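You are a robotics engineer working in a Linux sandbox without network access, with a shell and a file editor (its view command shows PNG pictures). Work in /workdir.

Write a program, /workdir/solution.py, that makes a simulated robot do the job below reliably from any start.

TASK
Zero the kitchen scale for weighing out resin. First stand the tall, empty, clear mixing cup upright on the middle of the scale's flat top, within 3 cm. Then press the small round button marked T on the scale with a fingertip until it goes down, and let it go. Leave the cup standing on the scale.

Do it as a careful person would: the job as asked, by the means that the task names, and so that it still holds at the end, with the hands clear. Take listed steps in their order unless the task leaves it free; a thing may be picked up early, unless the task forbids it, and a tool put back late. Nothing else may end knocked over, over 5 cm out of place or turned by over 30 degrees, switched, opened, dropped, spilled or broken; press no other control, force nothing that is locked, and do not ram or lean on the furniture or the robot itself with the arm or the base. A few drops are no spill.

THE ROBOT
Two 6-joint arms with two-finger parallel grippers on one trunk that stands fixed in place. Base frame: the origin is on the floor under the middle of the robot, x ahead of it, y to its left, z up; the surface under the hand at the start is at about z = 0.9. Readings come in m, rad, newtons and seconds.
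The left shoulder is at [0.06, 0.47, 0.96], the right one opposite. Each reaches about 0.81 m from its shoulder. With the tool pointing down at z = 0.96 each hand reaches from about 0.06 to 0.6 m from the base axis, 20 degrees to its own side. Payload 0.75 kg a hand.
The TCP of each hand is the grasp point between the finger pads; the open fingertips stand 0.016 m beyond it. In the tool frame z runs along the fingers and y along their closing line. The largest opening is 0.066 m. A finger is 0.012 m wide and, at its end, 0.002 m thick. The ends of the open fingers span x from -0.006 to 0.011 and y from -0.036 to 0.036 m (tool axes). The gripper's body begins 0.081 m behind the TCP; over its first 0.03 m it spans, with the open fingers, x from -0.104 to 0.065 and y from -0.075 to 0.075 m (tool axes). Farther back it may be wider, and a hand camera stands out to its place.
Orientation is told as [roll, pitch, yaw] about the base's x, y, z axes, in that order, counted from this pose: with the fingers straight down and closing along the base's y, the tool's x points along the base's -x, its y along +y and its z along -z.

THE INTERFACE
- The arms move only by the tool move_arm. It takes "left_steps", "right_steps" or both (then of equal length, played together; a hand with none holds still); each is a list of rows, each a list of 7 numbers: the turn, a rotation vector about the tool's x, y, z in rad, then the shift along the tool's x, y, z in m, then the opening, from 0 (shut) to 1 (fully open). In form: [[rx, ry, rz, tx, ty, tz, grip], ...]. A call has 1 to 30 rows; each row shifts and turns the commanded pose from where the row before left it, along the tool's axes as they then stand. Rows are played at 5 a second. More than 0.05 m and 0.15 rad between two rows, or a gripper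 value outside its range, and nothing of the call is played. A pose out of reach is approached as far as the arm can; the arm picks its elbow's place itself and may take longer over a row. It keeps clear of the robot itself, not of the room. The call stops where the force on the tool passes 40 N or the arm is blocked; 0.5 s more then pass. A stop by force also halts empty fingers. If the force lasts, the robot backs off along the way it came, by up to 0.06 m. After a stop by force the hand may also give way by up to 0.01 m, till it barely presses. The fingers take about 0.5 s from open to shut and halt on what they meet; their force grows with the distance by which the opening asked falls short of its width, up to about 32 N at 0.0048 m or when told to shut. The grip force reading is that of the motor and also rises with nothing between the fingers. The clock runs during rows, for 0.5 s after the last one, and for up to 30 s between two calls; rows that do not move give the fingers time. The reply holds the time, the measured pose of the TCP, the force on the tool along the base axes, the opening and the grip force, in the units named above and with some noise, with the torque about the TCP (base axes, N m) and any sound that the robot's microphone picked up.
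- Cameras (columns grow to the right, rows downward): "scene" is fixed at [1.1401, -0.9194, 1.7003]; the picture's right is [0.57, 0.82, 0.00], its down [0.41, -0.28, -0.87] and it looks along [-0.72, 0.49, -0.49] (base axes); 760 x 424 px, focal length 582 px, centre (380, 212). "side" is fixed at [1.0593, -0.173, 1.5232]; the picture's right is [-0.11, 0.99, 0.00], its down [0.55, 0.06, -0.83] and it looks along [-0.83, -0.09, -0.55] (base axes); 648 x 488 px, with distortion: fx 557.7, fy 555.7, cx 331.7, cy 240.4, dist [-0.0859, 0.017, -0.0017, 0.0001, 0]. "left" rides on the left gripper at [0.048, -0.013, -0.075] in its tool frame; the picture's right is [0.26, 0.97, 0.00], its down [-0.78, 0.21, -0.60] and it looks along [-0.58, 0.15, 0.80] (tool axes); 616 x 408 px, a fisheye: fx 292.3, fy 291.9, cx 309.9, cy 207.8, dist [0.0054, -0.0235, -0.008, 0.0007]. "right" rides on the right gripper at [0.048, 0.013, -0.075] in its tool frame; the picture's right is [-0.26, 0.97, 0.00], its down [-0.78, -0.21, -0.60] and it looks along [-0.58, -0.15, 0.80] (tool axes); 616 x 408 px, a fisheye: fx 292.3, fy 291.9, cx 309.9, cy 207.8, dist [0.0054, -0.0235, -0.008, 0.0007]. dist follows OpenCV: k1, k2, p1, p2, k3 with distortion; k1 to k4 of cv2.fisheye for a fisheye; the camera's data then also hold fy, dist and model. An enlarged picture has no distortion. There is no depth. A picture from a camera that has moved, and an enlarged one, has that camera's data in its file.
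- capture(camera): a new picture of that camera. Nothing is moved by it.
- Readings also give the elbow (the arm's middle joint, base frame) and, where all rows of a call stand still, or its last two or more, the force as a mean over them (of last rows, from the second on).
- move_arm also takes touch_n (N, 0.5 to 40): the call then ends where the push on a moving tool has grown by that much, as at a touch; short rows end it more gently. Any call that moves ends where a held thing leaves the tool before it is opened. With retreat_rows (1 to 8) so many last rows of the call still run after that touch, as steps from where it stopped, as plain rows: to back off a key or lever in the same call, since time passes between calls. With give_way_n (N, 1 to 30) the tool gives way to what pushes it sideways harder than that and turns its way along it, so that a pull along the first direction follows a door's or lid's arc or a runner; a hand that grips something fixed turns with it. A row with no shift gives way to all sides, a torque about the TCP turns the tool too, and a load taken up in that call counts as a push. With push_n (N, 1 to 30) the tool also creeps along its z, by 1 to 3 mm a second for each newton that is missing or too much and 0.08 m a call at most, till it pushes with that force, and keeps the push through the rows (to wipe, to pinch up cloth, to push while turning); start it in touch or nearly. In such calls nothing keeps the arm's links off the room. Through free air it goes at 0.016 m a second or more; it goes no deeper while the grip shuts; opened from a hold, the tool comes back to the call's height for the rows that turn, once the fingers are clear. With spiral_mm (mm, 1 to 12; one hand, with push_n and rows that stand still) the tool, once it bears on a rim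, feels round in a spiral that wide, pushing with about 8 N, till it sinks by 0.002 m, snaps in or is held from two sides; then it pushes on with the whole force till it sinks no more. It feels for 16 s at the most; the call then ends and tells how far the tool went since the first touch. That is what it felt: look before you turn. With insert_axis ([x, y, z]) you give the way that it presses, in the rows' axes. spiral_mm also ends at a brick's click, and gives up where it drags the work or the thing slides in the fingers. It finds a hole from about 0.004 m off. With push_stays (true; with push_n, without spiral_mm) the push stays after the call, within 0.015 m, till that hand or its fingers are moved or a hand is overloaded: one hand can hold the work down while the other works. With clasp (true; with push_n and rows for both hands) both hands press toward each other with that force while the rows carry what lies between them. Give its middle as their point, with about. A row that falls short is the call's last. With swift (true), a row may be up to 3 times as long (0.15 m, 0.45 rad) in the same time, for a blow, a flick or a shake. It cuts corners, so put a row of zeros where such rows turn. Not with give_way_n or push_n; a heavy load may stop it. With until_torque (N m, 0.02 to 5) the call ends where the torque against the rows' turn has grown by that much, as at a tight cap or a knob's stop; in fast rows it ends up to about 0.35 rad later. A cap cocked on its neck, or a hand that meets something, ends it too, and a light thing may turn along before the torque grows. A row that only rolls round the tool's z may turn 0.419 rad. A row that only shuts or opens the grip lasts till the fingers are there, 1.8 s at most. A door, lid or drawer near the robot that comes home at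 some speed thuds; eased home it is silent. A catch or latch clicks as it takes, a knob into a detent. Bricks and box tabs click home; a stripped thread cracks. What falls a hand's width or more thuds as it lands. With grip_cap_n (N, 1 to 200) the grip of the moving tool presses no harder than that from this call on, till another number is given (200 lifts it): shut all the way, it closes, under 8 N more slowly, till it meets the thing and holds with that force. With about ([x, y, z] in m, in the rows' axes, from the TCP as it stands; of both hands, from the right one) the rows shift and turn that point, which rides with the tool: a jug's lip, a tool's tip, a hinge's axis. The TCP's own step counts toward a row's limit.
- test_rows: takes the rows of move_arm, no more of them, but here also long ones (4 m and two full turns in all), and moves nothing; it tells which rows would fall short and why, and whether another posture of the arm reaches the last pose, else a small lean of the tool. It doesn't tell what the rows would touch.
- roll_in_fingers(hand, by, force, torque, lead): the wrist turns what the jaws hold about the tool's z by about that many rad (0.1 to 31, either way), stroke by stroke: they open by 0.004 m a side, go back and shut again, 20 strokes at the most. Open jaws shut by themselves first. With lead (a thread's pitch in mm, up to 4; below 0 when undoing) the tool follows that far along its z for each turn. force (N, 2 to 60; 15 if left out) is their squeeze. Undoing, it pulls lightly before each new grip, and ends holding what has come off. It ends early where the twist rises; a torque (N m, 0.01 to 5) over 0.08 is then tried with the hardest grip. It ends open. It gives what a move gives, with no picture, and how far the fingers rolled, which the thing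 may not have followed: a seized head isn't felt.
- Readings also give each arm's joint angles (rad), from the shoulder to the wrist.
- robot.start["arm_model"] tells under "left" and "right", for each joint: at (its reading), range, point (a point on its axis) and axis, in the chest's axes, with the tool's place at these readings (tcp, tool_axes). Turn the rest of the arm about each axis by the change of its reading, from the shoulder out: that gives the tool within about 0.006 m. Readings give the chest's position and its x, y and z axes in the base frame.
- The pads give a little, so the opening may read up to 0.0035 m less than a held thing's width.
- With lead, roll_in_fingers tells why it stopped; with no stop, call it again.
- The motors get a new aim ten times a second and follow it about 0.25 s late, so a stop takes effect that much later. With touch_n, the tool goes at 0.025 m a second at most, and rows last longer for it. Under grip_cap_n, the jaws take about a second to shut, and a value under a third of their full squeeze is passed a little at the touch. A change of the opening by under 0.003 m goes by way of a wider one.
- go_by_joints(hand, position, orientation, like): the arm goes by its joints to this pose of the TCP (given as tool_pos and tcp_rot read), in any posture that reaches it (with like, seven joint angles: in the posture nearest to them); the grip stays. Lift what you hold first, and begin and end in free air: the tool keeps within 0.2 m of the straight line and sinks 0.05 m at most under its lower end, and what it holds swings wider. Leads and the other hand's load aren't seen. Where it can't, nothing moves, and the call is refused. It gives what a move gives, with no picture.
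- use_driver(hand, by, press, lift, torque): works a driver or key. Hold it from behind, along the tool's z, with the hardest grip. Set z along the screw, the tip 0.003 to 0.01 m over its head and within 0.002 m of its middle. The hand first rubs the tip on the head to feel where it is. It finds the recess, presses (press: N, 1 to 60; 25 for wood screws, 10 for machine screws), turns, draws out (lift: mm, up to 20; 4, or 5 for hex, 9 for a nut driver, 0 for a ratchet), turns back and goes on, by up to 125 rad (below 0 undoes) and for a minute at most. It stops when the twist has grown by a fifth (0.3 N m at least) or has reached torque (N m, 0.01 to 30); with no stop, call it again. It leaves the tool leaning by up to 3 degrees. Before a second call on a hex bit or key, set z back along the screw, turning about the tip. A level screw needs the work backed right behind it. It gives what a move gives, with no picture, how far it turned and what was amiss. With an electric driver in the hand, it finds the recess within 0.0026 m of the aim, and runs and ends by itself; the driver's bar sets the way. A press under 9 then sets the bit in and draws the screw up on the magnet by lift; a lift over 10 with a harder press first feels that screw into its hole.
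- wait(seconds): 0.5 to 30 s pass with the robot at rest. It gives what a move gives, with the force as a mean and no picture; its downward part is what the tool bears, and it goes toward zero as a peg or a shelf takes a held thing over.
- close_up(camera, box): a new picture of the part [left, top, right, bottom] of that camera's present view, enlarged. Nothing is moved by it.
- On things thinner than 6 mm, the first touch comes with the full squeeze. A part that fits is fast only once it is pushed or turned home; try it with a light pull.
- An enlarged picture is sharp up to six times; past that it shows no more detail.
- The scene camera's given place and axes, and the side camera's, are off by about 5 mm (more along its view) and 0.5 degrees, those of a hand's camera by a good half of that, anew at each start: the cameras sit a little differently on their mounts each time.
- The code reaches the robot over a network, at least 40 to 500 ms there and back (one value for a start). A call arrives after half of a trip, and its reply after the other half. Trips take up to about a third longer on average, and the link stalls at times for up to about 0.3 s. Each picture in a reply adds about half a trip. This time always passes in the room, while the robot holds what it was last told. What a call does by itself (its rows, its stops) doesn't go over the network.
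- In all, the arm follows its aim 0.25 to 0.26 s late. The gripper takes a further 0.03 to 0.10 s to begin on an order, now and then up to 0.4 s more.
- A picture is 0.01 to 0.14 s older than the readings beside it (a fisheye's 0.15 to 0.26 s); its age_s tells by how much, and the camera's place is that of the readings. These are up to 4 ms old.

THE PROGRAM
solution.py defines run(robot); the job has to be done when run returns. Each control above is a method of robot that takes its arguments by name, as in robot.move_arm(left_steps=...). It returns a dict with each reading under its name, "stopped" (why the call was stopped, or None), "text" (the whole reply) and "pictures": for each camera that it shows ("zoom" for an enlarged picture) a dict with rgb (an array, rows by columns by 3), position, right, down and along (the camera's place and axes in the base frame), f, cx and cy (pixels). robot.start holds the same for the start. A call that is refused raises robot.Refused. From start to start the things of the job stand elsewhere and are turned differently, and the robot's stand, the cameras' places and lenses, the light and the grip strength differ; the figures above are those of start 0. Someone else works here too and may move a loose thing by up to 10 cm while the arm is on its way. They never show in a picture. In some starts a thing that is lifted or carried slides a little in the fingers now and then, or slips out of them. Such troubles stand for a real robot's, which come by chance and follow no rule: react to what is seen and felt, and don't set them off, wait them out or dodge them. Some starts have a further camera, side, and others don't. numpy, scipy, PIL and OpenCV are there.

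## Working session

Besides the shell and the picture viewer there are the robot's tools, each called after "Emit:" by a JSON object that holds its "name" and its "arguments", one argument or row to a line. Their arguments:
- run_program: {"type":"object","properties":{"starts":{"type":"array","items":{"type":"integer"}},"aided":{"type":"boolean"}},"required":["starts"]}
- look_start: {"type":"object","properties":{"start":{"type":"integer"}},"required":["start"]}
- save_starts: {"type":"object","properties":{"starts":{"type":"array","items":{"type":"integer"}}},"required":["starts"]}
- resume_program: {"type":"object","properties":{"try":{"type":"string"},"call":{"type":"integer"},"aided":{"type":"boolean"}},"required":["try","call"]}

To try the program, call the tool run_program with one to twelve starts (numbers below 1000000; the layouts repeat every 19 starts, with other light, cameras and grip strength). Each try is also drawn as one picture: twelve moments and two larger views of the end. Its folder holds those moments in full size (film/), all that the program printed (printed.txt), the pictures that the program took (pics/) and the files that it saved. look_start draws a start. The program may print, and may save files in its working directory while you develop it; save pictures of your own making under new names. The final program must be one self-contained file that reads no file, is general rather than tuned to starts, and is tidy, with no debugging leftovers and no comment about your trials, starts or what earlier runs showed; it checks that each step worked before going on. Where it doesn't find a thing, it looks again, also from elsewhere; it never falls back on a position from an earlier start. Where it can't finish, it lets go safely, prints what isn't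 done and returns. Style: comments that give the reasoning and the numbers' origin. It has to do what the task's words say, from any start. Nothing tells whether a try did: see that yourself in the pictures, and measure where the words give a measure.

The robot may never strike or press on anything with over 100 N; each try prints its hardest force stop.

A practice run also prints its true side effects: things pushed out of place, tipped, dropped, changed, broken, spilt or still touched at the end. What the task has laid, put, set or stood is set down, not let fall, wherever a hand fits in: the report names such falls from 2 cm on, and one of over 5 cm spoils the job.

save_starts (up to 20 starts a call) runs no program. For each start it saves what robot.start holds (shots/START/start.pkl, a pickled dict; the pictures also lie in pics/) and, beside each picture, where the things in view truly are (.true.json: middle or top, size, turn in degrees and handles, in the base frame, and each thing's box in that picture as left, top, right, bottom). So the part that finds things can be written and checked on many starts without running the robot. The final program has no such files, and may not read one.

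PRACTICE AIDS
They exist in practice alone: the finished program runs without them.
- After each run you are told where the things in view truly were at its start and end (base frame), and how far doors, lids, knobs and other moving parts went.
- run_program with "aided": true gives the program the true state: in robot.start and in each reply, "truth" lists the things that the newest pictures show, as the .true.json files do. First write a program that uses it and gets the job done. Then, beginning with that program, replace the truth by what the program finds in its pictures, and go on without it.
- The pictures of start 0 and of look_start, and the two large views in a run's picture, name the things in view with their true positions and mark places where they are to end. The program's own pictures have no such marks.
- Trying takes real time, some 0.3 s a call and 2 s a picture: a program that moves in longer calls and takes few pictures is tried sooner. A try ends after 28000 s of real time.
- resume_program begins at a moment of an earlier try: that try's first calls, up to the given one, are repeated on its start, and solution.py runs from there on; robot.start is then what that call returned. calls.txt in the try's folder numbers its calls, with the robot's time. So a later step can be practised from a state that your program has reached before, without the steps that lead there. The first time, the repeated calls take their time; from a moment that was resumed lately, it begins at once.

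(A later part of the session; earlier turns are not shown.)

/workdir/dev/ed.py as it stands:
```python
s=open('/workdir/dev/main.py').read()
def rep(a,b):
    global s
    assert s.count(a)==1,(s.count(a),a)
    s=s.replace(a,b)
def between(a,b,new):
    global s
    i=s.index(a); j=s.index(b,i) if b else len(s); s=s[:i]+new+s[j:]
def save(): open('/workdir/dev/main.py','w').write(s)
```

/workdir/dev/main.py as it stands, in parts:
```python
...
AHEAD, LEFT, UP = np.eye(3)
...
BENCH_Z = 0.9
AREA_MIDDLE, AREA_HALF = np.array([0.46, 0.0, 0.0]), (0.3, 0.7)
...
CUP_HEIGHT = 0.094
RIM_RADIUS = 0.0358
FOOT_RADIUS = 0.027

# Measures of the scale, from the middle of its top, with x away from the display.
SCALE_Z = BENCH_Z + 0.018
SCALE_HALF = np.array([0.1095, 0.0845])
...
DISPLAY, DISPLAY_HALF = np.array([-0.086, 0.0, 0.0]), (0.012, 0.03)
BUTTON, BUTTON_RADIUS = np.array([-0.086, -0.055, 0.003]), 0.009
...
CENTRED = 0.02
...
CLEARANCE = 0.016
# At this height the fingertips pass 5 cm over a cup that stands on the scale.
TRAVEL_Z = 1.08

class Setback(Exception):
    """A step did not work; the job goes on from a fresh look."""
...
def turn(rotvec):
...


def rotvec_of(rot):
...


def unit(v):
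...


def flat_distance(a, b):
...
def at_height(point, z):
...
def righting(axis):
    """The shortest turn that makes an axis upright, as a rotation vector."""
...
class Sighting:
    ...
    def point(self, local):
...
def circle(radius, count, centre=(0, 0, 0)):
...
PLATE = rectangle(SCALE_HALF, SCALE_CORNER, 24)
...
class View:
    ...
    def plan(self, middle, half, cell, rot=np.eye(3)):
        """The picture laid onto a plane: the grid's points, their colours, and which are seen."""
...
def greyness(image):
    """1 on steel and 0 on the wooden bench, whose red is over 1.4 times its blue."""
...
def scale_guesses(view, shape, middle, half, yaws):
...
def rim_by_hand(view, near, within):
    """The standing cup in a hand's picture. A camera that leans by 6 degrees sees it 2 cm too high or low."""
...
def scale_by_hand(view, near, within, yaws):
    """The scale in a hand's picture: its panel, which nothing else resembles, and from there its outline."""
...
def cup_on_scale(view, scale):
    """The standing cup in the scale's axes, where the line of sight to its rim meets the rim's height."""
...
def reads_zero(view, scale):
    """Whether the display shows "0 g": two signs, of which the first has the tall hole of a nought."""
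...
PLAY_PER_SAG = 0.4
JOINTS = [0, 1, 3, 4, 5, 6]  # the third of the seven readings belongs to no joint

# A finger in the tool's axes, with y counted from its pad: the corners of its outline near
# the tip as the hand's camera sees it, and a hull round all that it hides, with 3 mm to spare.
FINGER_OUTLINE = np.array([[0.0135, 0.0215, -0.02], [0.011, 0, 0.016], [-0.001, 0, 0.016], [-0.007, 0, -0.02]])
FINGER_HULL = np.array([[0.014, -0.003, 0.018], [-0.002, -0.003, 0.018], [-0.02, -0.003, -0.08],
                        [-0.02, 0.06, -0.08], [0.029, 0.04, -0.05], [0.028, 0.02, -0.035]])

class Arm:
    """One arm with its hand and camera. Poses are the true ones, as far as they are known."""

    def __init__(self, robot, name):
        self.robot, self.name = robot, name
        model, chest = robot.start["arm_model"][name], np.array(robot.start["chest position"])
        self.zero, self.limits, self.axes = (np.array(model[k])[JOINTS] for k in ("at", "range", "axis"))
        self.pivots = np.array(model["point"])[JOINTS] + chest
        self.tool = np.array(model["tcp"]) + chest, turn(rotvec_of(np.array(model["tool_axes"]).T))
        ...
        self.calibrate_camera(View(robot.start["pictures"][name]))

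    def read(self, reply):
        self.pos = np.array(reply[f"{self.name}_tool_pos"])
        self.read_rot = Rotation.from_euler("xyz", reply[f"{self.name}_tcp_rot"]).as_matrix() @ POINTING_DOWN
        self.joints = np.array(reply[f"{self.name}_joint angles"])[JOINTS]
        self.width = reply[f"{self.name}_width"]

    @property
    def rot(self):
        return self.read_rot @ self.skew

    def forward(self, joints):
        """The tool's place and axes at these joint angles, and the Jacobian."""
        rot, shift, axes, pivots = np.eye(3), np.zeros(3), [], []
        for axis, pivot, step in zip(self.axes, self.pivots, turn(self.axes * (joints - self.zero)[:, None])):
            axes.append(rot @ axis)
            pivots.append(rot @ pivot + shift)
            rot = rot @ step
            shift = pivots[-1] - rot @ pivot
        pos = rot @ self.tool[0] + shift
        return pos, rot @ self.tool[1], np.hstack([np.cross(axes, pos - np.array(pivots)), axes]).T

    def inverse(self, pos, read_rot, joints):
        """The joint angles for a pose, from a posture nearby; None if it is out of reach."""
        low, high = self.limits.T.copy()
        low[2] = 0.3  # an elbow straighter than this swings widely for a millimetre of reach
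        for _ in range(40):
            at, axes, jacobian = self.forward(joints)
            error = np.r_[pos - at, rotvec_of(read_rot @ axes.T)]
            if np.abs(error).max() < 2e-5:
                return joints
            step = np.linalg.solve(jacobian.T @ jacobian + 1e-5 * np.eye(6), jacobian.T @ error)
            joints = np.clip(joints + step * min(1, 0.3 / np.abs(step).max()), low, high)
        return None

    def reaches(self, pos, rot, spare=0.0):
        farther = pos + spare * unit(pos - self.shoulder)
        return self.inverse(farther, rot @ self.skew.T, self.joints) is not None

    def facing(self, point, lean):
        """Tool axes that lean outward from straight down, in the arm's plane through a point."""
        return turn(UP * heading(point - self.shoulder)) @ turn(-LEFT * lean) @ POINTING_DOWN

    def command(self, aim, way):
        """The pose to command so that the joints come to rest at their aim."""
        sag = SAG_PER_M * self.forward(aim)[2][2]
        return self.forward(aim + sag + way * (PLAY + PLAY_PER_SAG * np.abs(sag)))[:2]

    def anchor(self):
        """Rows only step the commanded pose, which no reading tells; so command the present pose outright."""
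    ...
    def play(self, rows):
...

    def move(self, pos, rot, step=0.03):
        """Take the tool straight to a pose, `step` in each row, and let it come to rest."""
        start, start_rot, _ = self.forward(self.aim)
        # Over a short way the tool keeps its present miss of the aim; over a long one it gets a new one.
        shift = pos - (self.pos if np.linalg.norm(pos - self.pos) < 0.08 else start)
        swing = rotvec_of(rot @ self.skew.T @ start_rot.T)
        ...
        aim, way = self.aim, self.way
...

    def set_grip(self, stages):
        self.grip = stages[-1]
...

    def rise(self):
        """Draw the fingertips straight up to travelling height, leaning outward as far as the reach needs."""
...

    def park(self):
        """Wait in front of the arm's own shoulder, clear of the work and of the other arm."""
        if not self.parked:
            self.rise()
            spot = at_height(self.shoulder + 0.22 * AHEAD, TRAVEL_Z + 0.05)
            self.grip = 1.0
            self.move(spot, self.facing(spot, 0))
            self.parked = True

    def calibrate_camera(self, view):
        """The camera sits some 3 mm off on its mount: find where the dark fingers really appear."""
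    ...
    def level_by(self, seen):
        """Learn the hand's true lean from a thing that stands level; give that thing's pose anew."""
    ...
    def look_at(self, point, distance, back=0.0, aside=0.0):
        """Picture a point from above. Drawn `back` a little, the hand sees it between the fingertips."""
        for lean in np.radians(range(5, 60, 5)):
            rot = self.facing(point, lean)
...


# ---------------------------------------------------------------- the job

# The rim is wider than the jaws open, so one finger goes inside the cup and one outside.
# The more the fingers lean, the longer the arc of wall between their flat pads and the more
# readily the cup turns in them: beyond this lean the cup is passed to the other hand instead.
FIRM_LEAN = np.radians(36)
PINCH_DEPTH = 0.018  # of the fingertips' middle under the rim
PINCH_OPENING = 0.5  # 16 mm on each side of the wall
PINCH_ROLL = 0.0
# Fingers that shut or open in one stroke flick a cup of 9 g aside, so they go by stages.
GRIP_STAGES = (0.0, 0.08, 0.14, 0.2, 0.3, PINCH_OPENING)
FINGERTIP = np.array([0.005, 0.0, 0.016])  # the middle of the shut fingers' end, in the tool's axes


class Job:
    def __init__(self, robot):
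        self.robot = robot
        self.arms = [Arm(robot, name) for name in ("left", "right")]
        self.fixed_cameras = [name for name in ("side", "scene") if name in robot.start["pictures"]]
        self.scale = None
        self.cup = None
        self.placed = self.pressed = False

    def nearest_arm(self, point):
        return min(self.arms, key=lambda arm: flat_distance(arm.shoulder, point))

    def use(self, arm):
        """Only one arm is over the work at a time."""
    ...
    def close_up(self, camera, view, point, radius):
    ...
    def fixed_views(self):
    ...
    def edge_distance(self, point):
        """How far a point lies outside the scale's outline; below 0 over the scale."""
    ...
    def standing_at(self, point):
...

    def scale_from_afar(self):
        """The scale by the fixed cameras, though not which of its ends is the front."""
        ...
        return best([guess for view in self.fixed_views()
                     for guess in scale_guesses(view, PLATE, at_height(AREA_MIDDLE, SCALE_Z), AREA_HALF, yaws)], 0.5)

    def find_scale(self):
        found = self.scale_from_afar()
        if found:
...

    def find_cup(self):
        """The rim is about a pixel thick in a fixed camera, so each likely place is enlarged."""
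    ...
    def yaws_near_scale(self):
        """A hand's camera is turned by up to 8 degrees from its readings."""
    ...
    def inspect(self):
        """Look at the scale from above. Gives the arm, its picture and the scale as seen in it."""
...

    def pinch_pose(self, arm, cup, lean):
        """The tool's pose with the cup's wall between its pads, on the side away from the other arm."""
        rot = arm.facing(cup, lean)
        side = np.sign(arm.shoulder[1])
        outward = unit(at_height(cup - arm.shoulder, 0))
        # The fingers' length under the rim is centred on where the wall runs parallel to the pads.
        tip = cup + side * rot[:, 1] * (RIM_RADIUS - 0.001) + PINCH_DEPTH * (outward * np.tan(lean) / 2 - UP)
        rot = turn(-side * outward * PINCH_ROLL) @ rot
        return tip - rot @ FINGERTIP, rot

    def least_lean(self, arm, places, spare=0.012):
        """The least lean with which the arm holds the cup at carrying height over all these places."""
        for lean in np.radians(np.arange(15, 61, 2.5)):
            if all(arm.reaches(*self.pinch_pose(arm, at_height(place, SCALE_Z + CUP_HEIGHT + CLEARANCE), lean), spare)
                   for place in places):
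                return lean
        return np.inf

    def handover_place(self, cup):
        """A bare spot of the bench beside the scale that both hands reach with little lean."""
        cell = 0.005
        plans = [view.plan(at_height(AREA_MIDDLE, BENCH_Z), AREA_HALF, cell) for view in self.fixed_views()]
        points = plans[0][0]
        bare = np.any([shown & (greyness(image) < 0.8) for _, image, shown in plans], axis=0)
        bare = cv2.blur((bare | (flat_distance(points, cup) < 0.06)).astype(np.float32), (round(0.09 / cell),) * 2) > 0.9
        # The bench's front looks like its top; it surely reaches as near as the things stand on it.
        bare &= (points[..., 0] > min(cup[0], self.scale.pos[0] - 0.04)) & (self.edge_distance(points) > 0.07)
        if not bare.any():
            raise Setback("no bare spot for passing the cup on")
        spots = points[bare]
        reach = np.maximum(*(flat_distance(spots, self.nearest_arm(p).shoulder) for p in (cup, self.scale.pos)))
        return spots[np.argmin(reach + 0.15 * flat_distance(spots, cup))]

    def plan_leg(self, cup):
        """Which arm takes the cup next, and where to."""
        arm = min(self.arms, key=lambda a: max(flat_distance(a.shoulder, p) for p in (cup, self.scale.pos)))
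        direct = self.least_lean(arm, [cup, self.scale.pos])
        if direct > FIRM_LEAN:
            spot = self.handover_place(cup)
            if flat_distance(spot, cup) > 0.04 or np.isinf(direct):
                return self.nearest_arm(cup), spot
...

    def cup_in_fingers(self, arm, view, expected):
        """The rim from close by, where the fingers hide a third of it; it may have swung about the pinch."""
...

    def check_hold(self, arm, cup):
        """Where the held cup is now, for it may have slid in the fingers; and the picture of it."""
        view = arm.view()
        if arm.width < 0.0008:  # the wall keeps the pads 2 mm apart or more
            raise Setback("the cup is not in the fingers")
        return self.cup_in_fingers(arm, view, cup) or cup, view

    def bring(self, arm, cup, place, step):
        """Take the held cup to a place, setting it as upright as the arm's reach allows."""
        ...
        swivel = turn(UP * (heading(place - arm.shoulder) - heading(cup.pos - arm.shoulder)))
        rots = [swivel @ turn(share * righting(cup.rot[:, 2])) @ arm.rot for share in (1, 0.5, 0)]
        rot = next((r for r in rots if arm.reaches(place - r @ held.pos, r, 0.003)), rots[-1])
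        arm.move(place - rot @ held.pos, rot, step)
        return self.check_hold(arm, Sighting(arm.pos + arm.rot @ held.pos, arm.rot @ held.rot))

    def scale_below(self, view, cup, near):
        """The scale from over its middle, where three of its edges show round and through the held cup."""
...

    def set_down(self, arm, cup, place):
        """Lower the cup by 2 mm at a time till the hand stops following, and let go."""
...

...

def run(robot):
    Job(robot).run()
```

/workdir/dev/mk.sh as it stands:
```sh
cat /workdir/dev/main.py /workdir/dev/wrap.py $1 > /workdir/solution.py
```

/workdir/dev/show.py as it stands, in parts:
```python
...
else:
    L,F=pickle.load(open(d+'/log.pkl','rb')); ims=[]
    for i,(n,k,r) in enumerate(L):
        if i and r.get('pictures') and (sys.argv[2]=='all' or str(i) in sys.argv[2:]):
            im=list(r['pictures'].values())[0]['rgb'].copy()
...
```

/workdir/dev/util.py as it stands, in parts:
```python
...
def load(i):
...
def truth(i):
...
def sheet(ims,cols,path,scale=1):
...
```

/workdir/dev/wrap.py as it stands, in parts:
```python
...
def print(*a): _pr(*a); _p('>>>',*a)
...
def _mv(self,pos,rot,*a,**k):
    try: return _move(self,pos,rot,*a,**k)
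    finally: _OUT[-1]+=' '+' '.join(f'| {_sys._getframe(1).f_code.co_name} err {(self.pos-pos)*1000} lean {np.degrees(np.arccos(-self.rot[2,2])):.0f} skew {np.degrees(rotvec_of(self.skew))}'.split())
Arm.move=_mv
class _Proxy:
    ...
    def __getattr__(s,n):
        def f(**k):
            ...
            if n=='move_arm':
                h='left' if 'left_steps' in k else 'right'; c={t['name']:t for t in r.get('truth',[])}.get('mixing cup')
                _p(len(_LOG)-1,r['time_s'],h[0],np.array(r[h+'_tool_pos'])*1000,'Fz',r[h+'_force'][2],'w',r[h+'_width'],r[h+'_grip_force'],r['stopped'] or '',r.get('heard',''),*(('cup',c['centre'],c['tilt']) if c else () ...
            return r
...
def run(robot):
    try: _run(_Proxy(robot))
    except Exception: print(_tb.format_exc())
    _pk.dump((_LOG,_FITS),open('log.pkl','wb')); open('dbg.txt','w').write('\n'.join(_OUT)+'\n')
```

```bash
cd /workdir/dev && cp main.py main_v2.py && cat > ed3.py <<'E'
from ed import *
rep("FOOT_RADIUS = 0.027\n","")
rep("JOINTS = [0, 1, 3, 4, 5, 6]  # the third of the seven readings belongs to no joint\n","""JOINTS = [0, 1, 3, 4, 5, 6]  # the third of the seven readings belongs to no joint

# The straighter the elbow, the more force is read from the joints' friction alone: 33 N at a bend
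# of 0.9 rad, and below 0.7 enough for the stop at 40 N. Leaning the tool outward bends it again.
EASY_BEND, LEAST_BEND = 0.95, 0.5
""")
rep("""        low, high = self.limits.T.copy()
        low[2] = 0.3  # an elbow straighter than this swings widely for a millimetre of reach
""","")
rep("0.3 / np.abs(step).max()), low, high)","0.3 / np.abs(step).max()), *self.limits.T)")
between("    def reaches(","    def facing(",'''    def bend(self, pos, rot):
        """The elbow's angle at a pose; 0 if that is out of reach."""
        joints = self.inverse(pos, rot @ self.skew.T, self.joints)
        return 0.0 if joints is None else joints[2]

    def stretch(self, *places):
        return np.max([flat_distance(place, self.shoulder) for place in places], axis=0)

''')
rep("    def command(self, aim, way):",'''    def leaning(self, point, rot, local, bend=EASY_BEND):
        """The pose that puts a point given in the tool's axes on `point`: with the axes `rot`,
        leant outward as far as it takes to keep the elbow bent."""
        across = self.facing(point, 0)[:, 1]
        for lean in np.radians(np.arange(0, 66, 2)):
            leant = turn(-across * lean) @ rot
            if self.bend(point - leant @ local, leant) > min(bend, bend_for(leant)):
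                return point - leant @ local, leant
        raise Setback(f"a place is out of the {self.name} arm's reach")

    def command(self, aim, way):''')
rep("class Arm:",'''def bend_for(rot):
    """The bend asked of the elbow. Near the end of the reach, lean and bend both have to give."""
    return np.interp(np.degrees(np.arccos(-rot[2, 2].clip(-1, 1))), [35, 60], [EASY_BEND, LEAST_BEND + 0.1])


class Arm:''')
between("    def move(self","    def set_grip",'''    def stroke(self, pos, rot, step):
        start, start_rot, _ = self.forward(self.aim)
        # Over a short way the tool keeps its present miss of the aim; over a long one it gets a new one.
        shift = pos - (self.pos if np.linalg.norm(pos - self.pos) < 0.08 else start)
        swing = rotvec_of(rot @ self.skew.T @ start_rot.T)
        count = int(np.clip(np.ceil(max(np.linalg.norm(shift) / step, np.linalg.norm(swing) / 0.09)), 1, 28))
        aim, way = self.aim, self.way
        commands = [self.command(aim, way)]
        for share in np.arange(1, count + 1) / count:
            before, aim = aim, self.inverse(start + share * shift, turn(share * swing) @ start_rot, aim)
            if aim is None:
                raise Setback(f"a pose is out of the {self.name} arm's reach")
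            way = np.clip(way + (aim - before) / 0.003, -1, 1)  # the play is crossed within 6 mrad of a reversal
            commands.append(self.command(aim, way))
        commands += commands[-1:] * 2
        reply = self.play([[*rotvec_of(r0.T @ r1), *(r0.T @ (p1 - p0)), self.grip]
                           for (p0, r0), (p1, r1) in zip(commands, commands[1:])])
        self.aim, self.way, self.parked = aim, way, False
        return reply

    def move(self, pos, rot, step=0.03):
        """Take the tool straight to a pose, `step` in each row, and let it come to rest."""
        for _ in range(4):
            reply = self.stroke(pos, rot, step)
            if not reply["stopped"]:
                return reply
            self.anchor()
            if "force" not in reply["stopped"] or self.joints[2] > EASY_BEND:  # then it wasn't mere friction
                break
            step /= 2
        raise Setback(f"the {self.name} arm was {reply['stopped']}")

''')
between("    def rise(self)","    def park(",'''    @property
    def holding(self):
        """Shut on nothing, the fingers read 0; on the cup's wall, 2 mm or more."""
        return self.grip == 0 and self.width > 0.0008

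    def let_go(self, depth):
        """Lower what is held by 2 mm at a time till the hand stops following, and open the fingers."""
        lag = 0.0
        for _ in range(round(depth / 0.002)):
            lower = self.pos - UP * 0.002
            self.move(lower, self.rot)
            lag = max(0.0, lag + self.pos[2] - lower[2])
            if lag > 0.0025:
                break
        self.set_grip(GRIP_STAGES)

    def rise(self):
        """Draw the fingertips straight up to travelling height."""
        tip = self.pos + self.rot @ FINGERTIP
        if tip[2] < TRAVEL_Z - 0.015:
            self.move(*self.leaning(at_height(tip, TRAVEL_Z), self.rot, FINGERTIP), 0.012)

''')
rep("TRAVEL_Z = 1.08","TRAVEL_Z = SCALE_Z + CUP_HEIGHT + 0.05")
rep("TRAVEL_Z + 0.05)","TRAVEL_Z + 0.07)")
between("        for lean in np.radians(range(5, 60, 5)):","# ---------------------------------------------------------------- the job",'''        self.rise()
        self.grip = 1.0
        self.move(*self.leaning(point, self.facing(point, np.radians(5)), [-back, -aside, distance]))
        return self.view()


''')
between("# The rim is wider than the jaws open","class Job",'''# The rim is wider than the jaws open, so one finger goes inside the cup and one outside.
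PINCH_DEPTH = 0.018  # of the fingertips' middle under the rim
# The more the fingers lean, the longer the arc of wall between their flat pads and the more
# readily the cup turns in them. Up to this far from the shoulder they lean by 35 degrees at most.
FIRM_REACH = 0.625


''')
rep("\n\ndef bend_for","""FINGERTIP = np.array([0.005, 0.0, 0.016])  # the middle of the shut fingers' end

PINCH_OPENING = 0.5  # 16 mm on each side of the cup's wall
# Fingers that open in one stroke can flick so light a cup aside, so they go by stages.
GRIP_STAGES = (0.0, 0.08, 0.14, 0.2, 0.3, PINCH_OPENING)


def bend_for""")
between("        self.cup = None\n        self.placed","    def nearest_arm",'''        self.placed = self.clicked = False
        self.presses = 0

''')
rep("""    def nearest_arm(self, point):
        return min(self.arms, key=lambda arm: flat_distance(arm.shoulder, point))""","""    def nearest_arm(self, *places):
        return min(self.arms, key=lambda arm: arm.stretch(*places))""")
rep("def scale_from_afar(self):","def scale_from_afar(self, middle, half):")
rep("scale_guesses(view, PLATE, at_height(AREA_MIDDLE, SCALE_Z), AREA_HALF, yaws)","scale_guesses(view, PLATE, at_height(middle, SCALE_Z), half, yaws)")
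rep("self.scale_from_afar()","self.scale_from_afar(AREA_MIDDLE, AREA_HALF)")
between("    def pinch_pose(","    def cup_in_fingers(",'''    def pinch_pose(self, arm, cup, lean):
        """The tool's pose with the cup's wall between its pads, on the side away from the other arm."""
        rot = arm.facing(cup, lean)
        wall = cup + np.sign(arm.shoulder[1]) * rot[:, 1] * (RIM_RADIUS - 0.001)
        # The fingers' run along the wall is kept to 13 mm, and centred where the wall is parallel to the pads.
        depth = min(PINCH_DEPTH, 0.013 / np.tan(lean))
        tip = wall + depth * (unit(at_height(cup - arm.shoulder, 0)) * np.tan(lean) / 2 - UP)
        return tip - rot @ FINGERTIP, rot

    def least_lean(self, arm, *places):
        """The least lean with which the arm holds the cup at carrying height over all these places."""
        farthest = at_height(max(places, key=arm.stretch), SCALE_Z + CUP_HEIGHT + CLEARANCE)
        for lean in np.radians(range(15, 66, 2)):  # below 15 degrees the inner finger hides half the rim
            pos, rot = self.pinch_pose(arm, farthest, lean)
            if arm.bend(pos, rot) > bend_for(rot):
                return lean
        raise Setback(f"the cup's way is out of the {arm.name} arm's reach")

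    def stopover(self, cup, hand_view):
        """A bare spot of the bench that is easy to reach both from the cup's side and from the scale's."""
        cell, bare = 0.005, False
        for view in (hand_view, *self.fixed_views()):
            points, image, shown = view.plan(at_height(AREA_MIDDLE, BENCH_Z), AREA_HALF, cell)
            # From the robot's side the bench's front looks like its top; the top surely reaches the cup.
            bare |= shown & (greyness(image) < 0.8) & ((points[..., 0] < view.pos[0]) | (points[..., 0] > cup[0]))
        bare |= flat_distance(points, cup) < 0.065
        bare = cv2.blur(bare.astype(np.float32), (round(0.09 / cell),) * 2) > 0.93  # all but its bolt holes
        # The cup's foot, 27 mm in radius, then stays 4 cm from the scale.
        spots = np.vstack([points[bare & (self.edge_distance(points) > 0.07)], at_height(cup, BENCH_Z)])
        stretch = np.maximum(self.nearest_arm(cup).stretch(spots), self.nearest_arm(self.scale.pos).stretch(spots))
        return spots[np.argmin(np.maximum(stretch, FIRM_REACH - 0.02) + 0.1 * flat_distance(spots, cup))]

    def sight_cup(self, arm, near):
        """The cup as seen from above by the hand that is to take it, and that picture."""
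        for back, aside in ((0.01, 0), (0.04, 0.03)):
            view = self.use(arm).look_at(near, 0.15, back, aside)
            seen = rim_by_hand(view, near, 0.13)
            if seen:
                return arm.level_by(seen).pos, view
        raise Setback("the cup is not where it was")

    def pinch(self, arm, cup, goal):
        """Pinch the cup's wall, leaning so that the goal is in reach too. Gives the cup as it stood."""
        lean = self.least_lean(arm, cup, goal)
        # A last look, with the fingertips 3 cm short of the rim, in case the cup was moved meanwhile.
        pos, rot = self.pinch_pose(arm, cup, lean)
        arm.grip = PINCH_OPENING
        arm.move(pos - rot[:, 2] * (PINCH_DEPTH + 0.03) / np.cos(lean), rot, 0.02)
        seen = rim_by_hand(arm.view(), cup, 0.03)
        if seen is None or flat_distance(seen.pos, cup) > 0.015:
            raise Setback("the cup is no longer under the hand")
        seen = arm.level_by(seen)
        arm.move(*self.pinch_pose(arm, seen.pos, lean), 0.012)
        close = self.cup_in_fingers(arm, arm.view(), seen)
        if close is None or np.linalg.norm(close.pos - seen.pos) > 0.015:
            raise Setback("the cup's wall is not between the fingers")
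        pos, rot = self.pinch_pose(arm, close.pos, lean)
        if np.linalg.norm(pos - arm.pos) > 0.003:
            arm.move(pos, rot, 0.003)
        arm.set_grip(GRIP_STAGES[::-1])
        return close

''')
rep("""        if arm.width < 0.0008:  # the wall keeps the pads 2 mm apart or more
""","""        if not arm.holding:
""")
between("        rots = [swivel","        return self.check_hold(arm, Sighting",'''        upright = swivel @ turn(righting(cup.rot[:, 2])) @ arm.rot
        arm.move(*arm.leaning(place, upright, held.pos, LEAST_BEND), step)
''')
between("    def set_down(","\n\ndef run(robot)",'''    def scale_has_moved(self):
        """Whether the fixed cameras see the scale elsewhere by more than their own error."""
        found = self.scale_from_afar(self.scale.pos, (0.13, 0.13))
        moved = found is not None and flat_distance(found.pos, self.scale.pos) > 0.04
        if moved:
            self.scale = found
        return moved

    def carry(self, arm, start, goal):
        """Pick the cup up, take it over the goal and set it down. Gives where it stands."""
        cup = self.pinch(arm, start, goal)
        # The cup's height as this arm saw it holds the arm's own error, which is kept for the way.
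        error = cup.pos - self.standing_at(cup.pos)
        carrying_z = SCALE_Z + CUP_HEIGHT + CLEARANCE + error[2]
        cup, _ = self.check_hold(arm, cup)
        cup, _ = self.bring(arm, cup, at_height(cup.pos, carrying_z), 0.01)
        cup, view = self.bring(arm, cup, at_height(goal, carrying_z), 0.02)

        onto_scale = self.edge_distance(goal) < 0
        below = self.scale_below(view, cup, goal + error) if onto_scale else None
        if below:
            goal = below.pos
        elif self.scale_has_moved():  # get clear of its edge; the next round does the rest
            inner = np.r_[SCALE_HALF - 0.06, 0]
            well_on = self.scale.point(np.clip((goal - self.scale.pos) @ self.scale.rot, -inner, inner))
            goal = well_on if onto_scale else self.stopover(start, view)
            cup, _ = self.bring(arm, cup, at_height(goal, carrying_z), 0.02)

        place = self.standing_at(goal) + error
        cup, _ = self.bring(arm, cup, place + UP * CLEARANCE, 0.006)
        arm.move(arm.pos + UP * (place[2] + 0.004 - cup.pos[2]), arm.rot, 0.004)
        arm.let_go(0.02)
        arm.rise()
        return place

    def move_cup(self, cup):
        """Put the cup on the scale; by way of a stop on the bench, where that makes for a firmer hold."""
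        cup = self.standing_at(cup)
        arm = self.nearest_arm(cup, self.scale.pos)
        if arm.stretch(cup, self.scale.pos) > FIRM_REACH - 0.015:  # the fixed cameras may be off by that much
            giver, taker = self.nearest_arm(cup), self.nearest_arm(self.scale.pos)
            cup, view = self.sight_cup(giver, cup)
            arm, spot = self.nearest_arm(cup, self.scale.pos), self.stopover(cup, view)
            if arm.stretch(cup, self.scale.pos) > max(FIRM_REACH, taker.stretch(spot, self.scale.pos) + 0.01):
                arm, cup = taker, self.carry(giver, cup, spot)
        cup, _ = self.sight_cup(arm, cup)
        self.carry(arm, cup, self.scale.pos)

    def press_button(self, arm, cup):
        """Come down on the button with the shut fingers till it clicks. `cup` is in the scale's axes."""
        scale = self.scale
        # Upright, the gripper's body would pass only 5 mm over the cup; leaning away makes that 20.
        away = turn(np.cross(UP, unit(scale.rot @ at_height(BUTTON, 0))) * np.radians(15))
        above = at_height(scale.point(BUTTON), TRAVEL_Z)
        pos, rot = arm.leaning(above, away @ arm.facing(above, np.radians(5)), FINGERTIP)
        arm.grip = 0.0
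        arm.move(pos, rot)
        for gap in (0.06, 0.025):
            arm.move(scale.point(BUTTON) + UP * gap - rot @ FINGERTIP, rot, gap / 3)
            view = arm.view()
            seen = scale_by_hand(view, scale.pos, 0.02, self.yaws_near_scale())
            if seen is None:
                raise Setback("the button is no longer under the hand")
            # From the lower stop the rim is seen edge on.
            if gap > 0.05 and rim_by_hand(view, seen.point(cup), 0.012) is None:
                raise Setback("the cup is no longer on the middle of the scale")
            scale = arm.level_by(seen)
        self.presses += 1
        reply = arm.move(scale.point(BUTTON) + UP * 0.005 - rot @ FINGERTIP, rot, 0.005)
        for _ in range(8):  # to 11 mm below the button's top as seen; the soft arm makes a few newtons of that
            if "click" in reply["text"]:
                self.clicked = True
                arm.move(arm.pos - UP * 0.004, rot, 0.002)  # it clicks halfway down: follow through
                break
            reply = arm.move(arm.pos - UP * 0.002, rot)
        arm.rise()

    def advance(self):
        """Look at the scale and do what is due next. True once the job is seen to be done."""
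        arm, view, scale = self.inspect()
        cup = cup_on_scale(view, scale)
        self.placed = cup is not None and np.hypot(*cup[:2]) < CENTRED
        if not self.placed:
            self.clicked, self.presses = False, 0  # a press counts only after the cup is in place
            self.move_cup(self.find_cup() if cup is None else self.scale.point(cup))
        elif self.clicked and reads_zero(arm.view(self.close_up(arm.name, view, scale.point(DISPLAY), 0.08)), self.scale):
            print(f"Done: the cup stands {np.hypot(*cup[:2]) * 1000:.0f} mm from the scale's middle, and the display reads 0 g.")
            return True
        elif self.presses < 3:
            self.press_button(arm, cup)
        return False

    def withdraw(self):
        """Set down whatever is held, and take both hands clear of the work."""
        for arm in self.arms:
            with suppress(Setback, self.robot.Refused):
                if arm.holding:
                    arm.let_go(0.05)
            with suppress(Setback, self.robot.Refused):
                if arm.holding:  # it could go no lower
                    arm.set_grip(GRIP_STAGES)
                arm.park()

    def run(self):
        for arm in self.arms:
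            arm.anchor()
        done = False
        for _ in range(12):  # three rounds if nothing goes wrong
            try:
                done = self.advance()
            except (Setback, self.robot.Refused) as setback:
                print(f"Looking again: {setback}.")
                self.withdraw()
            if done:
                break
        self.withdraw()
        if not self.placed:
            print("Not done: the cup does not stand on the middle of the scale, and the scale is not zeroed with it.")
        elif not done:
            print("Not done: the cup stands on the scale, but the scale was not seen to go to zero.")
''')
save()
E
python3 ed3.py && python3 - <<'E'
s=open('wrap.py').read()
s=s.replace("c={t['name']:t for t in r.get('truth',[])}.get('mixing cup')","T={t['name']:t for t in r.get('truth',[])}; c=T.get('mixing cup'); b=T.get('kitchen scale tare button')")
s=s.replace("r['stopped'] or ''","(r['stopped'] or '')[:70]").replace("print(_tb.format_exc())","print(_tb.format_exc()[-500:])")
s=s.replace("lean {np.degrees(np.arccos(-self.rot[2,2])):.0f} skew {np.degrees(rotvec_of(self.skew))}","lean {np.degrees(np.arccos(-self.rot[2,2])):.0f} el {self.joints[2]:.2f}")
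open('wrap.py','w').write(s)
E
sh mk.sh && python3 -c "import main; from util import *; print(truth(0)['kitchen scale tare button'])"
```

```text
{'name': 'kitchen scale tare button', 'centre': [0.28, -0.001, 0.919], 'handles': [[0.28, -0.001, 0.921]], 'moves': 'slides', 'axis': [0.0, 0.0, -1.0], 'now': -0.0, 'shut_open': [0.0, 0.002], 'box': [198, 47, 219, 67]}
```

Emit:
{"name": "run_program", "arguments": {
  "starts": [4,6,7,15,16,17,18,20],
  "aided": true
}}

```text
start 4: the program ran to its end; ended at 83 s after 51 calls; force stops 0; side effects: none; picture: runs/013_start4/film.png
truly, at the start (base frame, m): mixing cup middle [0.426, -0.14, 0.947], turned -90.0 degrees; kitchen scale pan top [0.364, 0.061, 0.918], turned -86.0 degrees; kitchen scale tare button middle [0.264, -0.001, 0.919], slid to -0.0 (shut 0.0, open 0.002); kitchen scale middle [0.346, 0.06, 0.909], turned -86.0 degrees; dial middle [0.526, 0.19, 0.948], turned to 0.0 degrees (shut 0.0, open 355.0); kitchen timer middle [0.526, 0.19, 0.917], turned -75.0 degrees; cups drawer middle [0.464, -0.066, 0.746], slid to 0.0 (shut 0.0, open 0.33)
truly, at the end (base frame, m): mixing cup middle [0.346, 0.064, 0.965], turned -74.0 degrees; kitchen scale pan top [0.364, 0.061, 0.918], turned -86.0 degrees; kitchen scale tare button middle [0.264, -0.001, 0.919], slid to -0.0 (shut 0.0, open 0.002); dial middle [0.526, 0.19, 0.948], turned to 0.0 degrees (shut 0.0, open 355.0); kitchen timer middle [0.526, 0.19, 0.917], turned -75.0 degrees; tape drawer middle [0.463, -0.461, 0.746], slid to 0.0 (shut 0.0, open 0.33)
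truly, parts that move: kitchen scale tare button slides from 0 (shut) to 2 (open) mm: -0 at the start, -0 to 2 on the way, -0 at the end; dial turns from 0 (shut) to 355 (open) degrees: 0 at the start, 0 to 0 on the way, 0 at the end; cups drawer slides from 0 (shut) to 330 (open) mm: 0 at the start, 0 to 0 on the way, 0 at the end; tape drawer slides from 0 (shut) to 330 (open) mm: 0 at the start, 0 to 0 on the way, 0 at the end
Done: the cup stands 4 mm from the scale's middle, and the display reads 0 g.

start 6: the program ran to its end; ended at 83 s after 51 calls; force stops 0; side effects: none; picture: runs/013_start6/film.png
truly, at the start (base frame, m): mixing cup middle [0.536, -0.151, 0.947], turned -85.0 degrees; kitchen scale pan top [0.404, 0.061, 0.918], turned -86.0 degrees; kitchen scale tare button middle [0.304, -0.001, 0.919], slid to -0.0 (shut 0.0, open 0.002); kitchen scale middle [0.386, 0.06, 0.909], turned -86.0 degrees; dial middle [0.566, 0.19, 0.948], turned to 0.0 degrees (shut 0.0, open 355.0); kitchen timer middle [0.566, 0.19, 0.917], turned -75.0 degrees; cups drawer middle [0.464, -0.066, 0.746], slid to 0.0 (shut 0.0, open 0.33)
truly, at the end (base frame, m): mixing cup middle [0.386, 0.063, 0.965], turned -64.0 degrees; kitchen scale pan top [0.404, 0.061, 0.918], turned -86.0 degrees; kitchen scale tare button middle [0.304, -0.001, 0.919], slid to -0.0 (shut 0.0, open 0.002); tape drawer middle [0.464, -0.461, 0.746], slid to 0.0 (shut 0.0, open 0.33); dial middle [0.566, 0.19, 0.948], turned to 0.0 degrees (shut 0.0, open 355.0)
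truly, parts that move: kitchen scale tare button slides from 0 (shut) to 2 (open) mm: -0 at the start, -0 to 2 on the way, -0 at the end; dial turns from 0 (shut) to 355 (open) degrees: 0 at the start, 0 to 0 on the way, 0 at the end; cups drawer slides from 0 (shut) to 330 (open) mm: 0 at the start, 0 to 0 on the way, 0 at the end; tape drawer slides from 0 (shut) to 330 (open) mm: 0 at the start, 0 to 0 on the way, 0 at the end
Done: the cup stands 5 mm from the scale's middle, and the display reads 0 g.

start 7: the program ran to its end; ended at 132 s after 83 calls; force stops 0; side effects: none; picture: runs/013_start7/film.png
truly, at the start (base frame, m): mixing cup middle [0.422, -0.09, 0.947], turned -90.0 degrees; kitchen scale pan top [0.36, 0.111, 0.918], turned -86.0 degrees; kitchen scale tare button middle [0.26, 0.049, 0.919], slid to -0.0 (shut 0.0, open 0.002); kitchen scale middle [0.342, 0.11, 0.909], turned -86.0 degrees; dial middle [0.522, 0.24, 0.948], turned to 0.0 degrees (shut 0.0, open 355.0); kitchen timer middle [0.522, 0.24, 0.917], turned -75.0 degrees; cups drawer middle [0.464, -0.016, 0.746], slid to 0.0 (shut 0.0, open 0.33)
truly, at the end (base frame, m): mixing cup middle [0.342, 0.11, 0.965], turned -63.0 degrees; kitchen scale pan top [0.36, 0.111, 0.918], turned -86.0 degrees; kitchen scale tare button middle [0.26, 0.049, 0.919], slid to -0.0 (shut 0.0, open 0.002); dial middle [0.522, 0.24, 0.948], turned to 0.0 degrees (shut 0.0, open 355.0); kitchen timer middle [0.522, 0.24, 0.917], turned -75.0 degrees; kitchen scale middle [0.342, 0.11, 0.909], turned -86.0 degrees; tape drawer middle [0.463, -0.411, 0.746], slid to 0.0 (shut 0.0, open 0.33)
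truly, parts that move: kitchen scale tare button slides from 0 (shut) to 2 (open) mm: -0 at the start, -0 to 2 on the way, -0 at the end; dial turns from 0 (shut) to 355 (open) degrees: 0 at the start, 0 to 0 on the way, 0 at the end; cups drawer slides from 0 (shut) to 330 (open) mm: 0 at the start, 0 to 0 on the way, 0 at the end; tape drawer slides from 0 (shut) to 330 (open) mm: 0 at the start, 0 to 0 on the way, 0 at the end
Looking again: the cup is no longer under the hand.
Done: the cup stands 1 mm from the scale's middle, and the display reads 0 g.

start 15: the program ran to its end; ended at 115 s after 75 calls; force stops 0; side effects: none; picture: runs/013_start15/film.png
truly, at the start (base frame, m): mixing cup middle [0.585, -0.097, 0.947], turned -54.0 degrees; kitchen scale pan top [0.479, 0.111, 0.918], turned -86.0 degrees; kitchen scale tare button middle [0.379, 0.049, 0.919], slid to -0.0 (shut 0.0, open 0.002); kitchen scale middle [0.461, 0.11, 0.909], turned -86.0 degrees; dial middle [0.641, 0.24, 0.948], turned to 0.0 degrees (shut 0.0, open 355.0); kitchen timer middle [0.641, 0.24, 0.917], turned -75.0 degrees; cups drawer middle [0.514, -0.016, 0.746], slid to 0.0 (shut 0.0, open 0.33)
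truly, at the end (base frame, m): mixing cup middle [0.462, 0.106, 0.965], turned -16.0 degrees; kitchen scale pan top [0.479, 0.111, 0.918], turned -86.0 degrees; kitchen scale tare button middle [0.379, 0.049, 0.919], slid to -0.0 (shut 0.0, open 0.002)
truly, parts that move: kitchen scale tare button slides from 0 (shut) to 2 (open) mm: -0 at the start, -0 to 2 on the way, -0 at the end; dial turns from 0 (shut) to 355 (open) degrees: 0 at the start, 0 to 0 on the way, 0 at the end; cups drawer slides from 0 (shut) to 330 (open) mm: 0 at the start, 0 to 0 on the way, 0 at the end; tape drawer slides from 0 (shut) to 330 (open) mm: 0 at the start, 0 to 0 on the way, 0 at the end
Done: the cup stands 2 mm from the scale's middle, and the display reads 0 g.

start 16: the program ran to its end; ended at 291 s after 161 calls; force stops 0; side effects: none; picture: runs/013_start16/film.png
truly, at the start (base frame, m): mixing cup middle [0.544, -0.111, 0.947], turned 68.0 degrees; kitchen scale pan top [0.52, 0.111, 0.918], turned -86.0 degrees; kitchen scale tare button middle [0.42, 0.049, 0.919], slid to -0.0 (shut 0.0, open 0.002); kitchen scale middle [0.502, 0.11, 0.909], turned -86.0 degrees; tools drawer middle [0.463, -0.806, 0.746], slid to 0.0 (shut 0.0, open 0.33); dial middle [0.682, 0.24, 0.948], turned to 0.0 degrees (shut 0.0, open 355.0); putty plug middle [0.729, -0.845, 1.007], turned -90.0 degrees; kitchen timer middle [0.682, 0.24, 0.917], turned -75.0 degrees; vase middle [0.729, -0.845, 0.96], turned -90.0 degrees
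truly, at the end (base frame, m): mixing cup middle [0.506, 0.107, 0.965], turned 112.0 degrees; kitchen scale pan top [0.52, 0.111, 0.918], turned -86.0 degrees; kitchen scale tare button middle [0.42, 0.049, 0.919], slid to -0.0 (shut 0.0, open 0.002); tape drawer middle [0.463, -0.411, 0.746], slid to 0.0 (shut 0.0, open 0.33)
truly, parts that move: kitchen scale tare button slides from 0 (shut) to 2 (open) mm: -0 at the start, -0 to 2 on the way, -0 at the end; tools drawer slides from 0 (shut) to 330 (open) mm: 0 at the start, 0 to 0 on the way, 0 at the end; dial turns from 0 (shut) to 355 (open) degrees: 0 at the start, 0 to 0 on the way, 0 at the end; tape drawer slides from 0 (shut) to 330 (open) mm: 0 at the start, 0 to 0 on the way, 0 at the end; cups drawer slides from 0 (shut) to 330 (open) mm: 0 at the start, 0 to 0 on the way, 0 at the end
Looking again: the cup is no longer on the middle of the scale.
Looking again: the cup is no longer on the middle of the scale.
Looking again: the cup is no longer on the middle of the scale.
Looking again: the cup is no longer on the middle of the scale.
Looking again: the cup is no longer on the middle of the scale.
Looking again: the cup is no longer on the middle of the scale.
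Looking again: the cup is no longer on the middle of the scale.
Looking again: the cup is no longer on the middle of the scale.
Looking again: the cup is no longer on the middle of the scale.
Not done: the cup stands on the scale, but the scale was not seen to go to zero.

start 17: the program ran to its end; ended at 103 s after 65 calls; force stops 0; side effects: none; picture: runs/013_start17/film.png
truly, at the start (base frame, m): mixing cup middle [0.44, -0.04, 0.947], turned -90.0 degrees; kitchen scale pan top [0.378, 0.161, 0.918], turned -86.0 degrees; kitchen scale tare button middle [0.278, 0.099, 0.919], slid to -0.0 (shut 0.0, open 0.002); kitchen scale middle [0.36, 0.16, 0.909], turned -86.0 degrees; dial middle [0.54, 0.29, 0.948], turned to 0.0 degrees (shut 0.0, open 355.0); kitchen timer middle [0.54, 0.29, 0.917], turned -75.0 degrees; cups drawer middle [0.464, 0.034, 0.746], slid to 0.0 (shut 0.0, open 0.33)
truly, at the end (base frame, m): mixing cup middle [0.361, 0.159, 0.965], turned -84.0 degrees; kitchen scale pan top [0.378, 0.161, 0.918], turned -86.0 degrees; kitchen scale tare button middle [0.278, 0.099, 0.919], slid to -0.0 (shut 0.0, open 0.002); dial middle [0.54, 0.29, 0.948], turned to 0.0 degrees (shut 0.0, open 355.0); kitchen timer middle [0.54, 0.29, 0.917], turned -75.0 degrees; kitchen scale middle [0.36, 0.16, 0.909], turned -86.0 degrees; tape drawer middle [0.464, -0.361, 0.746], slid to 0.0 (shut 0.0, open 0.33)
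truly, parts that move: kitchen scale tare button slides from 0 (shut) to 2 (open) mm: -0 at the start, -0 to 2 on the way, -0 at the end; dial turns from 0 (shut) to 355 (open) degrees: 0 at the start, 0 to 0 on the way, 0 at the end; cups drawer slides from 0 (shut) to 330 (open) mm: 0 at the start, 0 to 0 on the way, 0 at the end; tape drawer slides from 0 (shut) to 330 (open) mm: 0 at the start, 0 to 0 on the way, 0 at the end
Looking again: the cup is no longer under the hand.
Done: the cup stands 1 mm from the scale's middle, and the display reads 0 g.

start 18: the program ran to its end; ended at 112 s after 75 calls; force stops 0; side effects: none; picture: runs/013_start18/film.png
truly, at the start (base frame, m): mixing cup middle [0.45, -0.09, 0.947], turned -90.0 degrees; kitchen scale pan top [0.388, 0.111, 0.918], turned -86.0 degrees; kitchen scale tare button middle [0.288, 0.049, 0.919], slid to -0.0 (shut 0.0, open 0.002); kitchen scale middle [0.37, 0.11, 0.909], turned -86.0 degrees; dial middle [0.55, 0.24, 0.948], turned to 0.0 degrees (shut 0.0, open 355.0); kitchen timer middle [0.55, 0.24, 0.917], turned -75.0 degrees; cups drawer middle [0.464, -0.016, 0.746], slid to 0.0 (shut 0.0, open 0.33)
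truly, at the end (base frame, m): mixing cup middle [0.371, 0.109, 0.965], turned -66.0 degrees; kitchen scale pan top [0.388, 0.111, 0.918], turned -86.0 degrees; kitchen scale tare button middle [0.288, 0.049, 0.919], slid to -0.0 (shut 0.0, open 0.002); dial middle [0.55, 0.24, 0.948], turned to 0.0 degrees (shut 0.0, open 355.0); kitchen timer middle [0.55, 0.24, 0.917], turned -75.0 degrees; kitchen scale middle [0.37, 0.11, 0.909], turned -86.0 degrees; tape drawer middle [0.463, -0.411, 0.746], slid to 0.0 (shut 0.0, open 0.33)
truly, parts that move: kitchen scale tare button slides from 0 (shut) to 2 (open) mm: -0 at the start, -0 to 2 on the way, -0 at the end; dial turns from 0 (shut) to 355 (open) degrees: 0 at the start, 0 to 0 on the way, 0 at the end; cups drawer slides from 0 (shut) to 330 (open) mm: 0 at the start, 0 to 0 on the way, 0 at the end; tape drawer slides from 0 (shut) to 330 (open) mm: 0 at the start, 0 to 0 on the way, 0 at the end
Done: the cup stands 1 mm from the scale's middle, and the display reads 0 g.

start 20: the program ran to its end; ended at 106 s after 74 calls; force stops 0; side effects: none; picture: runs/013_start20/film.png
truly, at the start (base frame, m): mixing cup middle [0.536, -0.106, 0.947], turned 57.0 degrees; kitchen scale pan top [0.518, 0.111, 0.918], turned -86.0 degrees; kitchen scale tare button middle [0.418, 0.049, 0.919], slid to -0.0 (shut 0.0, open 0.002); kitchen scale middle [0.5, 0.11, 0.909], turned -86.0 degrees; tools drawer middle [0.464, -0.806, 0.746], slid to 0.0 (shut 0.0, open 0.33); dial middle [0.68, 0.24, 0.948], turned to 0.0 degrees (shut 0.0, open 355.0); kitchen timer middle [0.68, 0.24, 0.917], turned -75.0 degrees; putty plug middle [0.73, -0.844, 1.007], turned -90.0 degrees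; cups drawer middle [0.464, -0.016, 0.746], slid to 0.0 (shut 0.0, open 0.33); vase middle [0.73, -0.844, 0.96], turned -90.0 degrees
truly, at the end (base frame, m): mixing cup middle [0.497, 0.107, 0.965], turned 96.0 degrees; kitchen scale pan top [0.518, 0.111, 0.918], turned -86.0 degrees; kitchen scale tare button middle [0.418, 0.049, 0.919], slid to -0.0 (shut 0.0, open 0.002); tape drawer middle [0.464, -0.411, 0.746], slid to 0.0 (shut 0.0, open 0.33)
truly, parts that move: kitchen scale tare button slides from 0 (shut) to 2 (open) mm: -0 at the start, -0 to 2 on the way, -0 at the end; tools drawer slides from 0 (shut) to 330 (open) mm: 0 at the start, 0 to 0 on the way, 0 at the end; dial turns from 0 (shut) to 355 (open) degrees: 0 at the start, 0 to 0 on the way, 0 at the end; cups drawer slides from 0 (shut) to 330 (open) mm: 0 at the start, 0 to 0 on the way, 0 at the end; tape drawer slides from 0 (shut) to 330 (open) mm: 0 at the start, 0 to 0 on the way, 0 at the end
Done: the cup stands 5 mm from the scale's middle, and the display reads 0 g.
```

```bash
cd /workdir/dev && for s in 7 17 16; do python3 show.py "013_start$s" | cut -c1-140 | grep -m1 -B5 "Looking"; done; python3 - <<'E'
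from util import *
import re
ims=[]
for d in sorted(glob.glob('/workdir/runs/013*')):
    L,F=pickle.load(open(d+'/log.pkl','rb'))
    w=1
    for i,(n,k,r) in enumerate(L):
        if 'left_width' in r: w=r['left_width']
        if n=='capture' and k['camera']=='left' and w<0.0005:
            im=r['pictures']['left']['rgb'].copy(); fs=[f for f in F if f[0]==i and f[1]=='RIM']; f=max(fs,key=lambda f:f[2])
            im=cv2.resize(im[80:380,316:],None,fx=1.3,fy=1.3)
            for q in f[3][::2]: cv2.circle(im,(int((q[0]-316)*1.3),int((q[1]-80)*1.3)),1,(0,255,0),-1)
            cv2.putText(im,d[-7:]+' %.2f'%f[2],(5,380),0,.7,(255,255,0),2); ims.append(im); break
sheet(ims,4,'a.png')
E
```

```text
37 53.7 r [ 279.9 -471.3 1132.9] Fz 7.7 w 0.0659 0.1 cup [0.377, -0.041, 0.947] 0 | park err [ 0. -1.3 0.9] lean 0 el 1.75
38 58.0 l [ 337.8 17.2 1122.8] Fz -13.1 w 0.0659 0.0 cup [0.377, -0.041, 0.947] 0 | look_at err [ 0.6 0.4 -0.5] lean 25 el 0.97
  fit 39 RIM 1.0 g 0.88 [373.4 -38.6 999. ] [-1.6 -0.9] 0.0
40 60.8 l [ 388.5 1.7 1043.5] Fz 7.5 w 0.033 0.0 cup [0.313, -0.015, 0.947] 0 | pinch err [-1.9 1.1 -0.1] lean 25 el 1.08
  fit 41 RIM 0.32 g 0.15 [ 345.7 -52. 1020.4] [-0.5 0.6] 0.0
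>>> Looking again: the cup is no longer under the hand.
11 18.1 l [ 277.3 469.4 1131.5] Fz 8.4 w 0.066 0.0 cup [0.44, -0.04, 0.947] 0 | park err [-2.8 -0.5 -0.5] lean 0 el 1.73
12 22.0 r [ 401.4 -87.4 1126.9] Fz -13.5 w 0.066 0.0 cup [0.44, -0.04, 0.947] 0 | look_at err [-1.5 0.5 -1.3] lean 23 el 0.99
  fit 13 RIM 1.0 g 0.89 [440. -44.6 999. ] [-0.4 -2.4] 0.0
16 25.6 r [ 450.1 -80.6 1041.6] Fz 8.3 w 0.0328 0.0 cup [0.474, 0.009, 0.947] 0 | pinch err [-0. -2. -2.9] lean 21 el 1.10
  fit 17 RIM 0.33 g 0.15 [ 450.9 -13.8 1011. ] [-5. 0.5] -0.2
>>> Looking again: the cup is no longer under the hand.
62 90.8 l [ 416.3 40.9 1077.1] Fz -8.3 w 0.0 16.4 cup [0.508, 0.108, 0.965] 0 | press_button err [ 0.7 0.5 -1. ] lean 28 el 0.98
63 92.7 l [414.6 39.4 997.3] Fz 6.2 w 0.0 16.5 cup [0.447, 0.118, 0.965] 0 | press_button err [-1. -1. 0.2] lean 28 el 1.25
  fit 64 PANEL 0.8 g 0.57 [502.7 91.4 920.9] [-0.9 -0.6] -0.3
  fit 64 WHOLE_SCALE 0.89 g 0.8 [501. 93. 922.1] [-0.6 -0.1] 0.6
  fit 64 RIM 0.54 g 0.11 [ 493. 105.8 1011.2] [1.2 3.5] 0.4
>>> Looking again: the cup is no longer on the middle of the scale.
```

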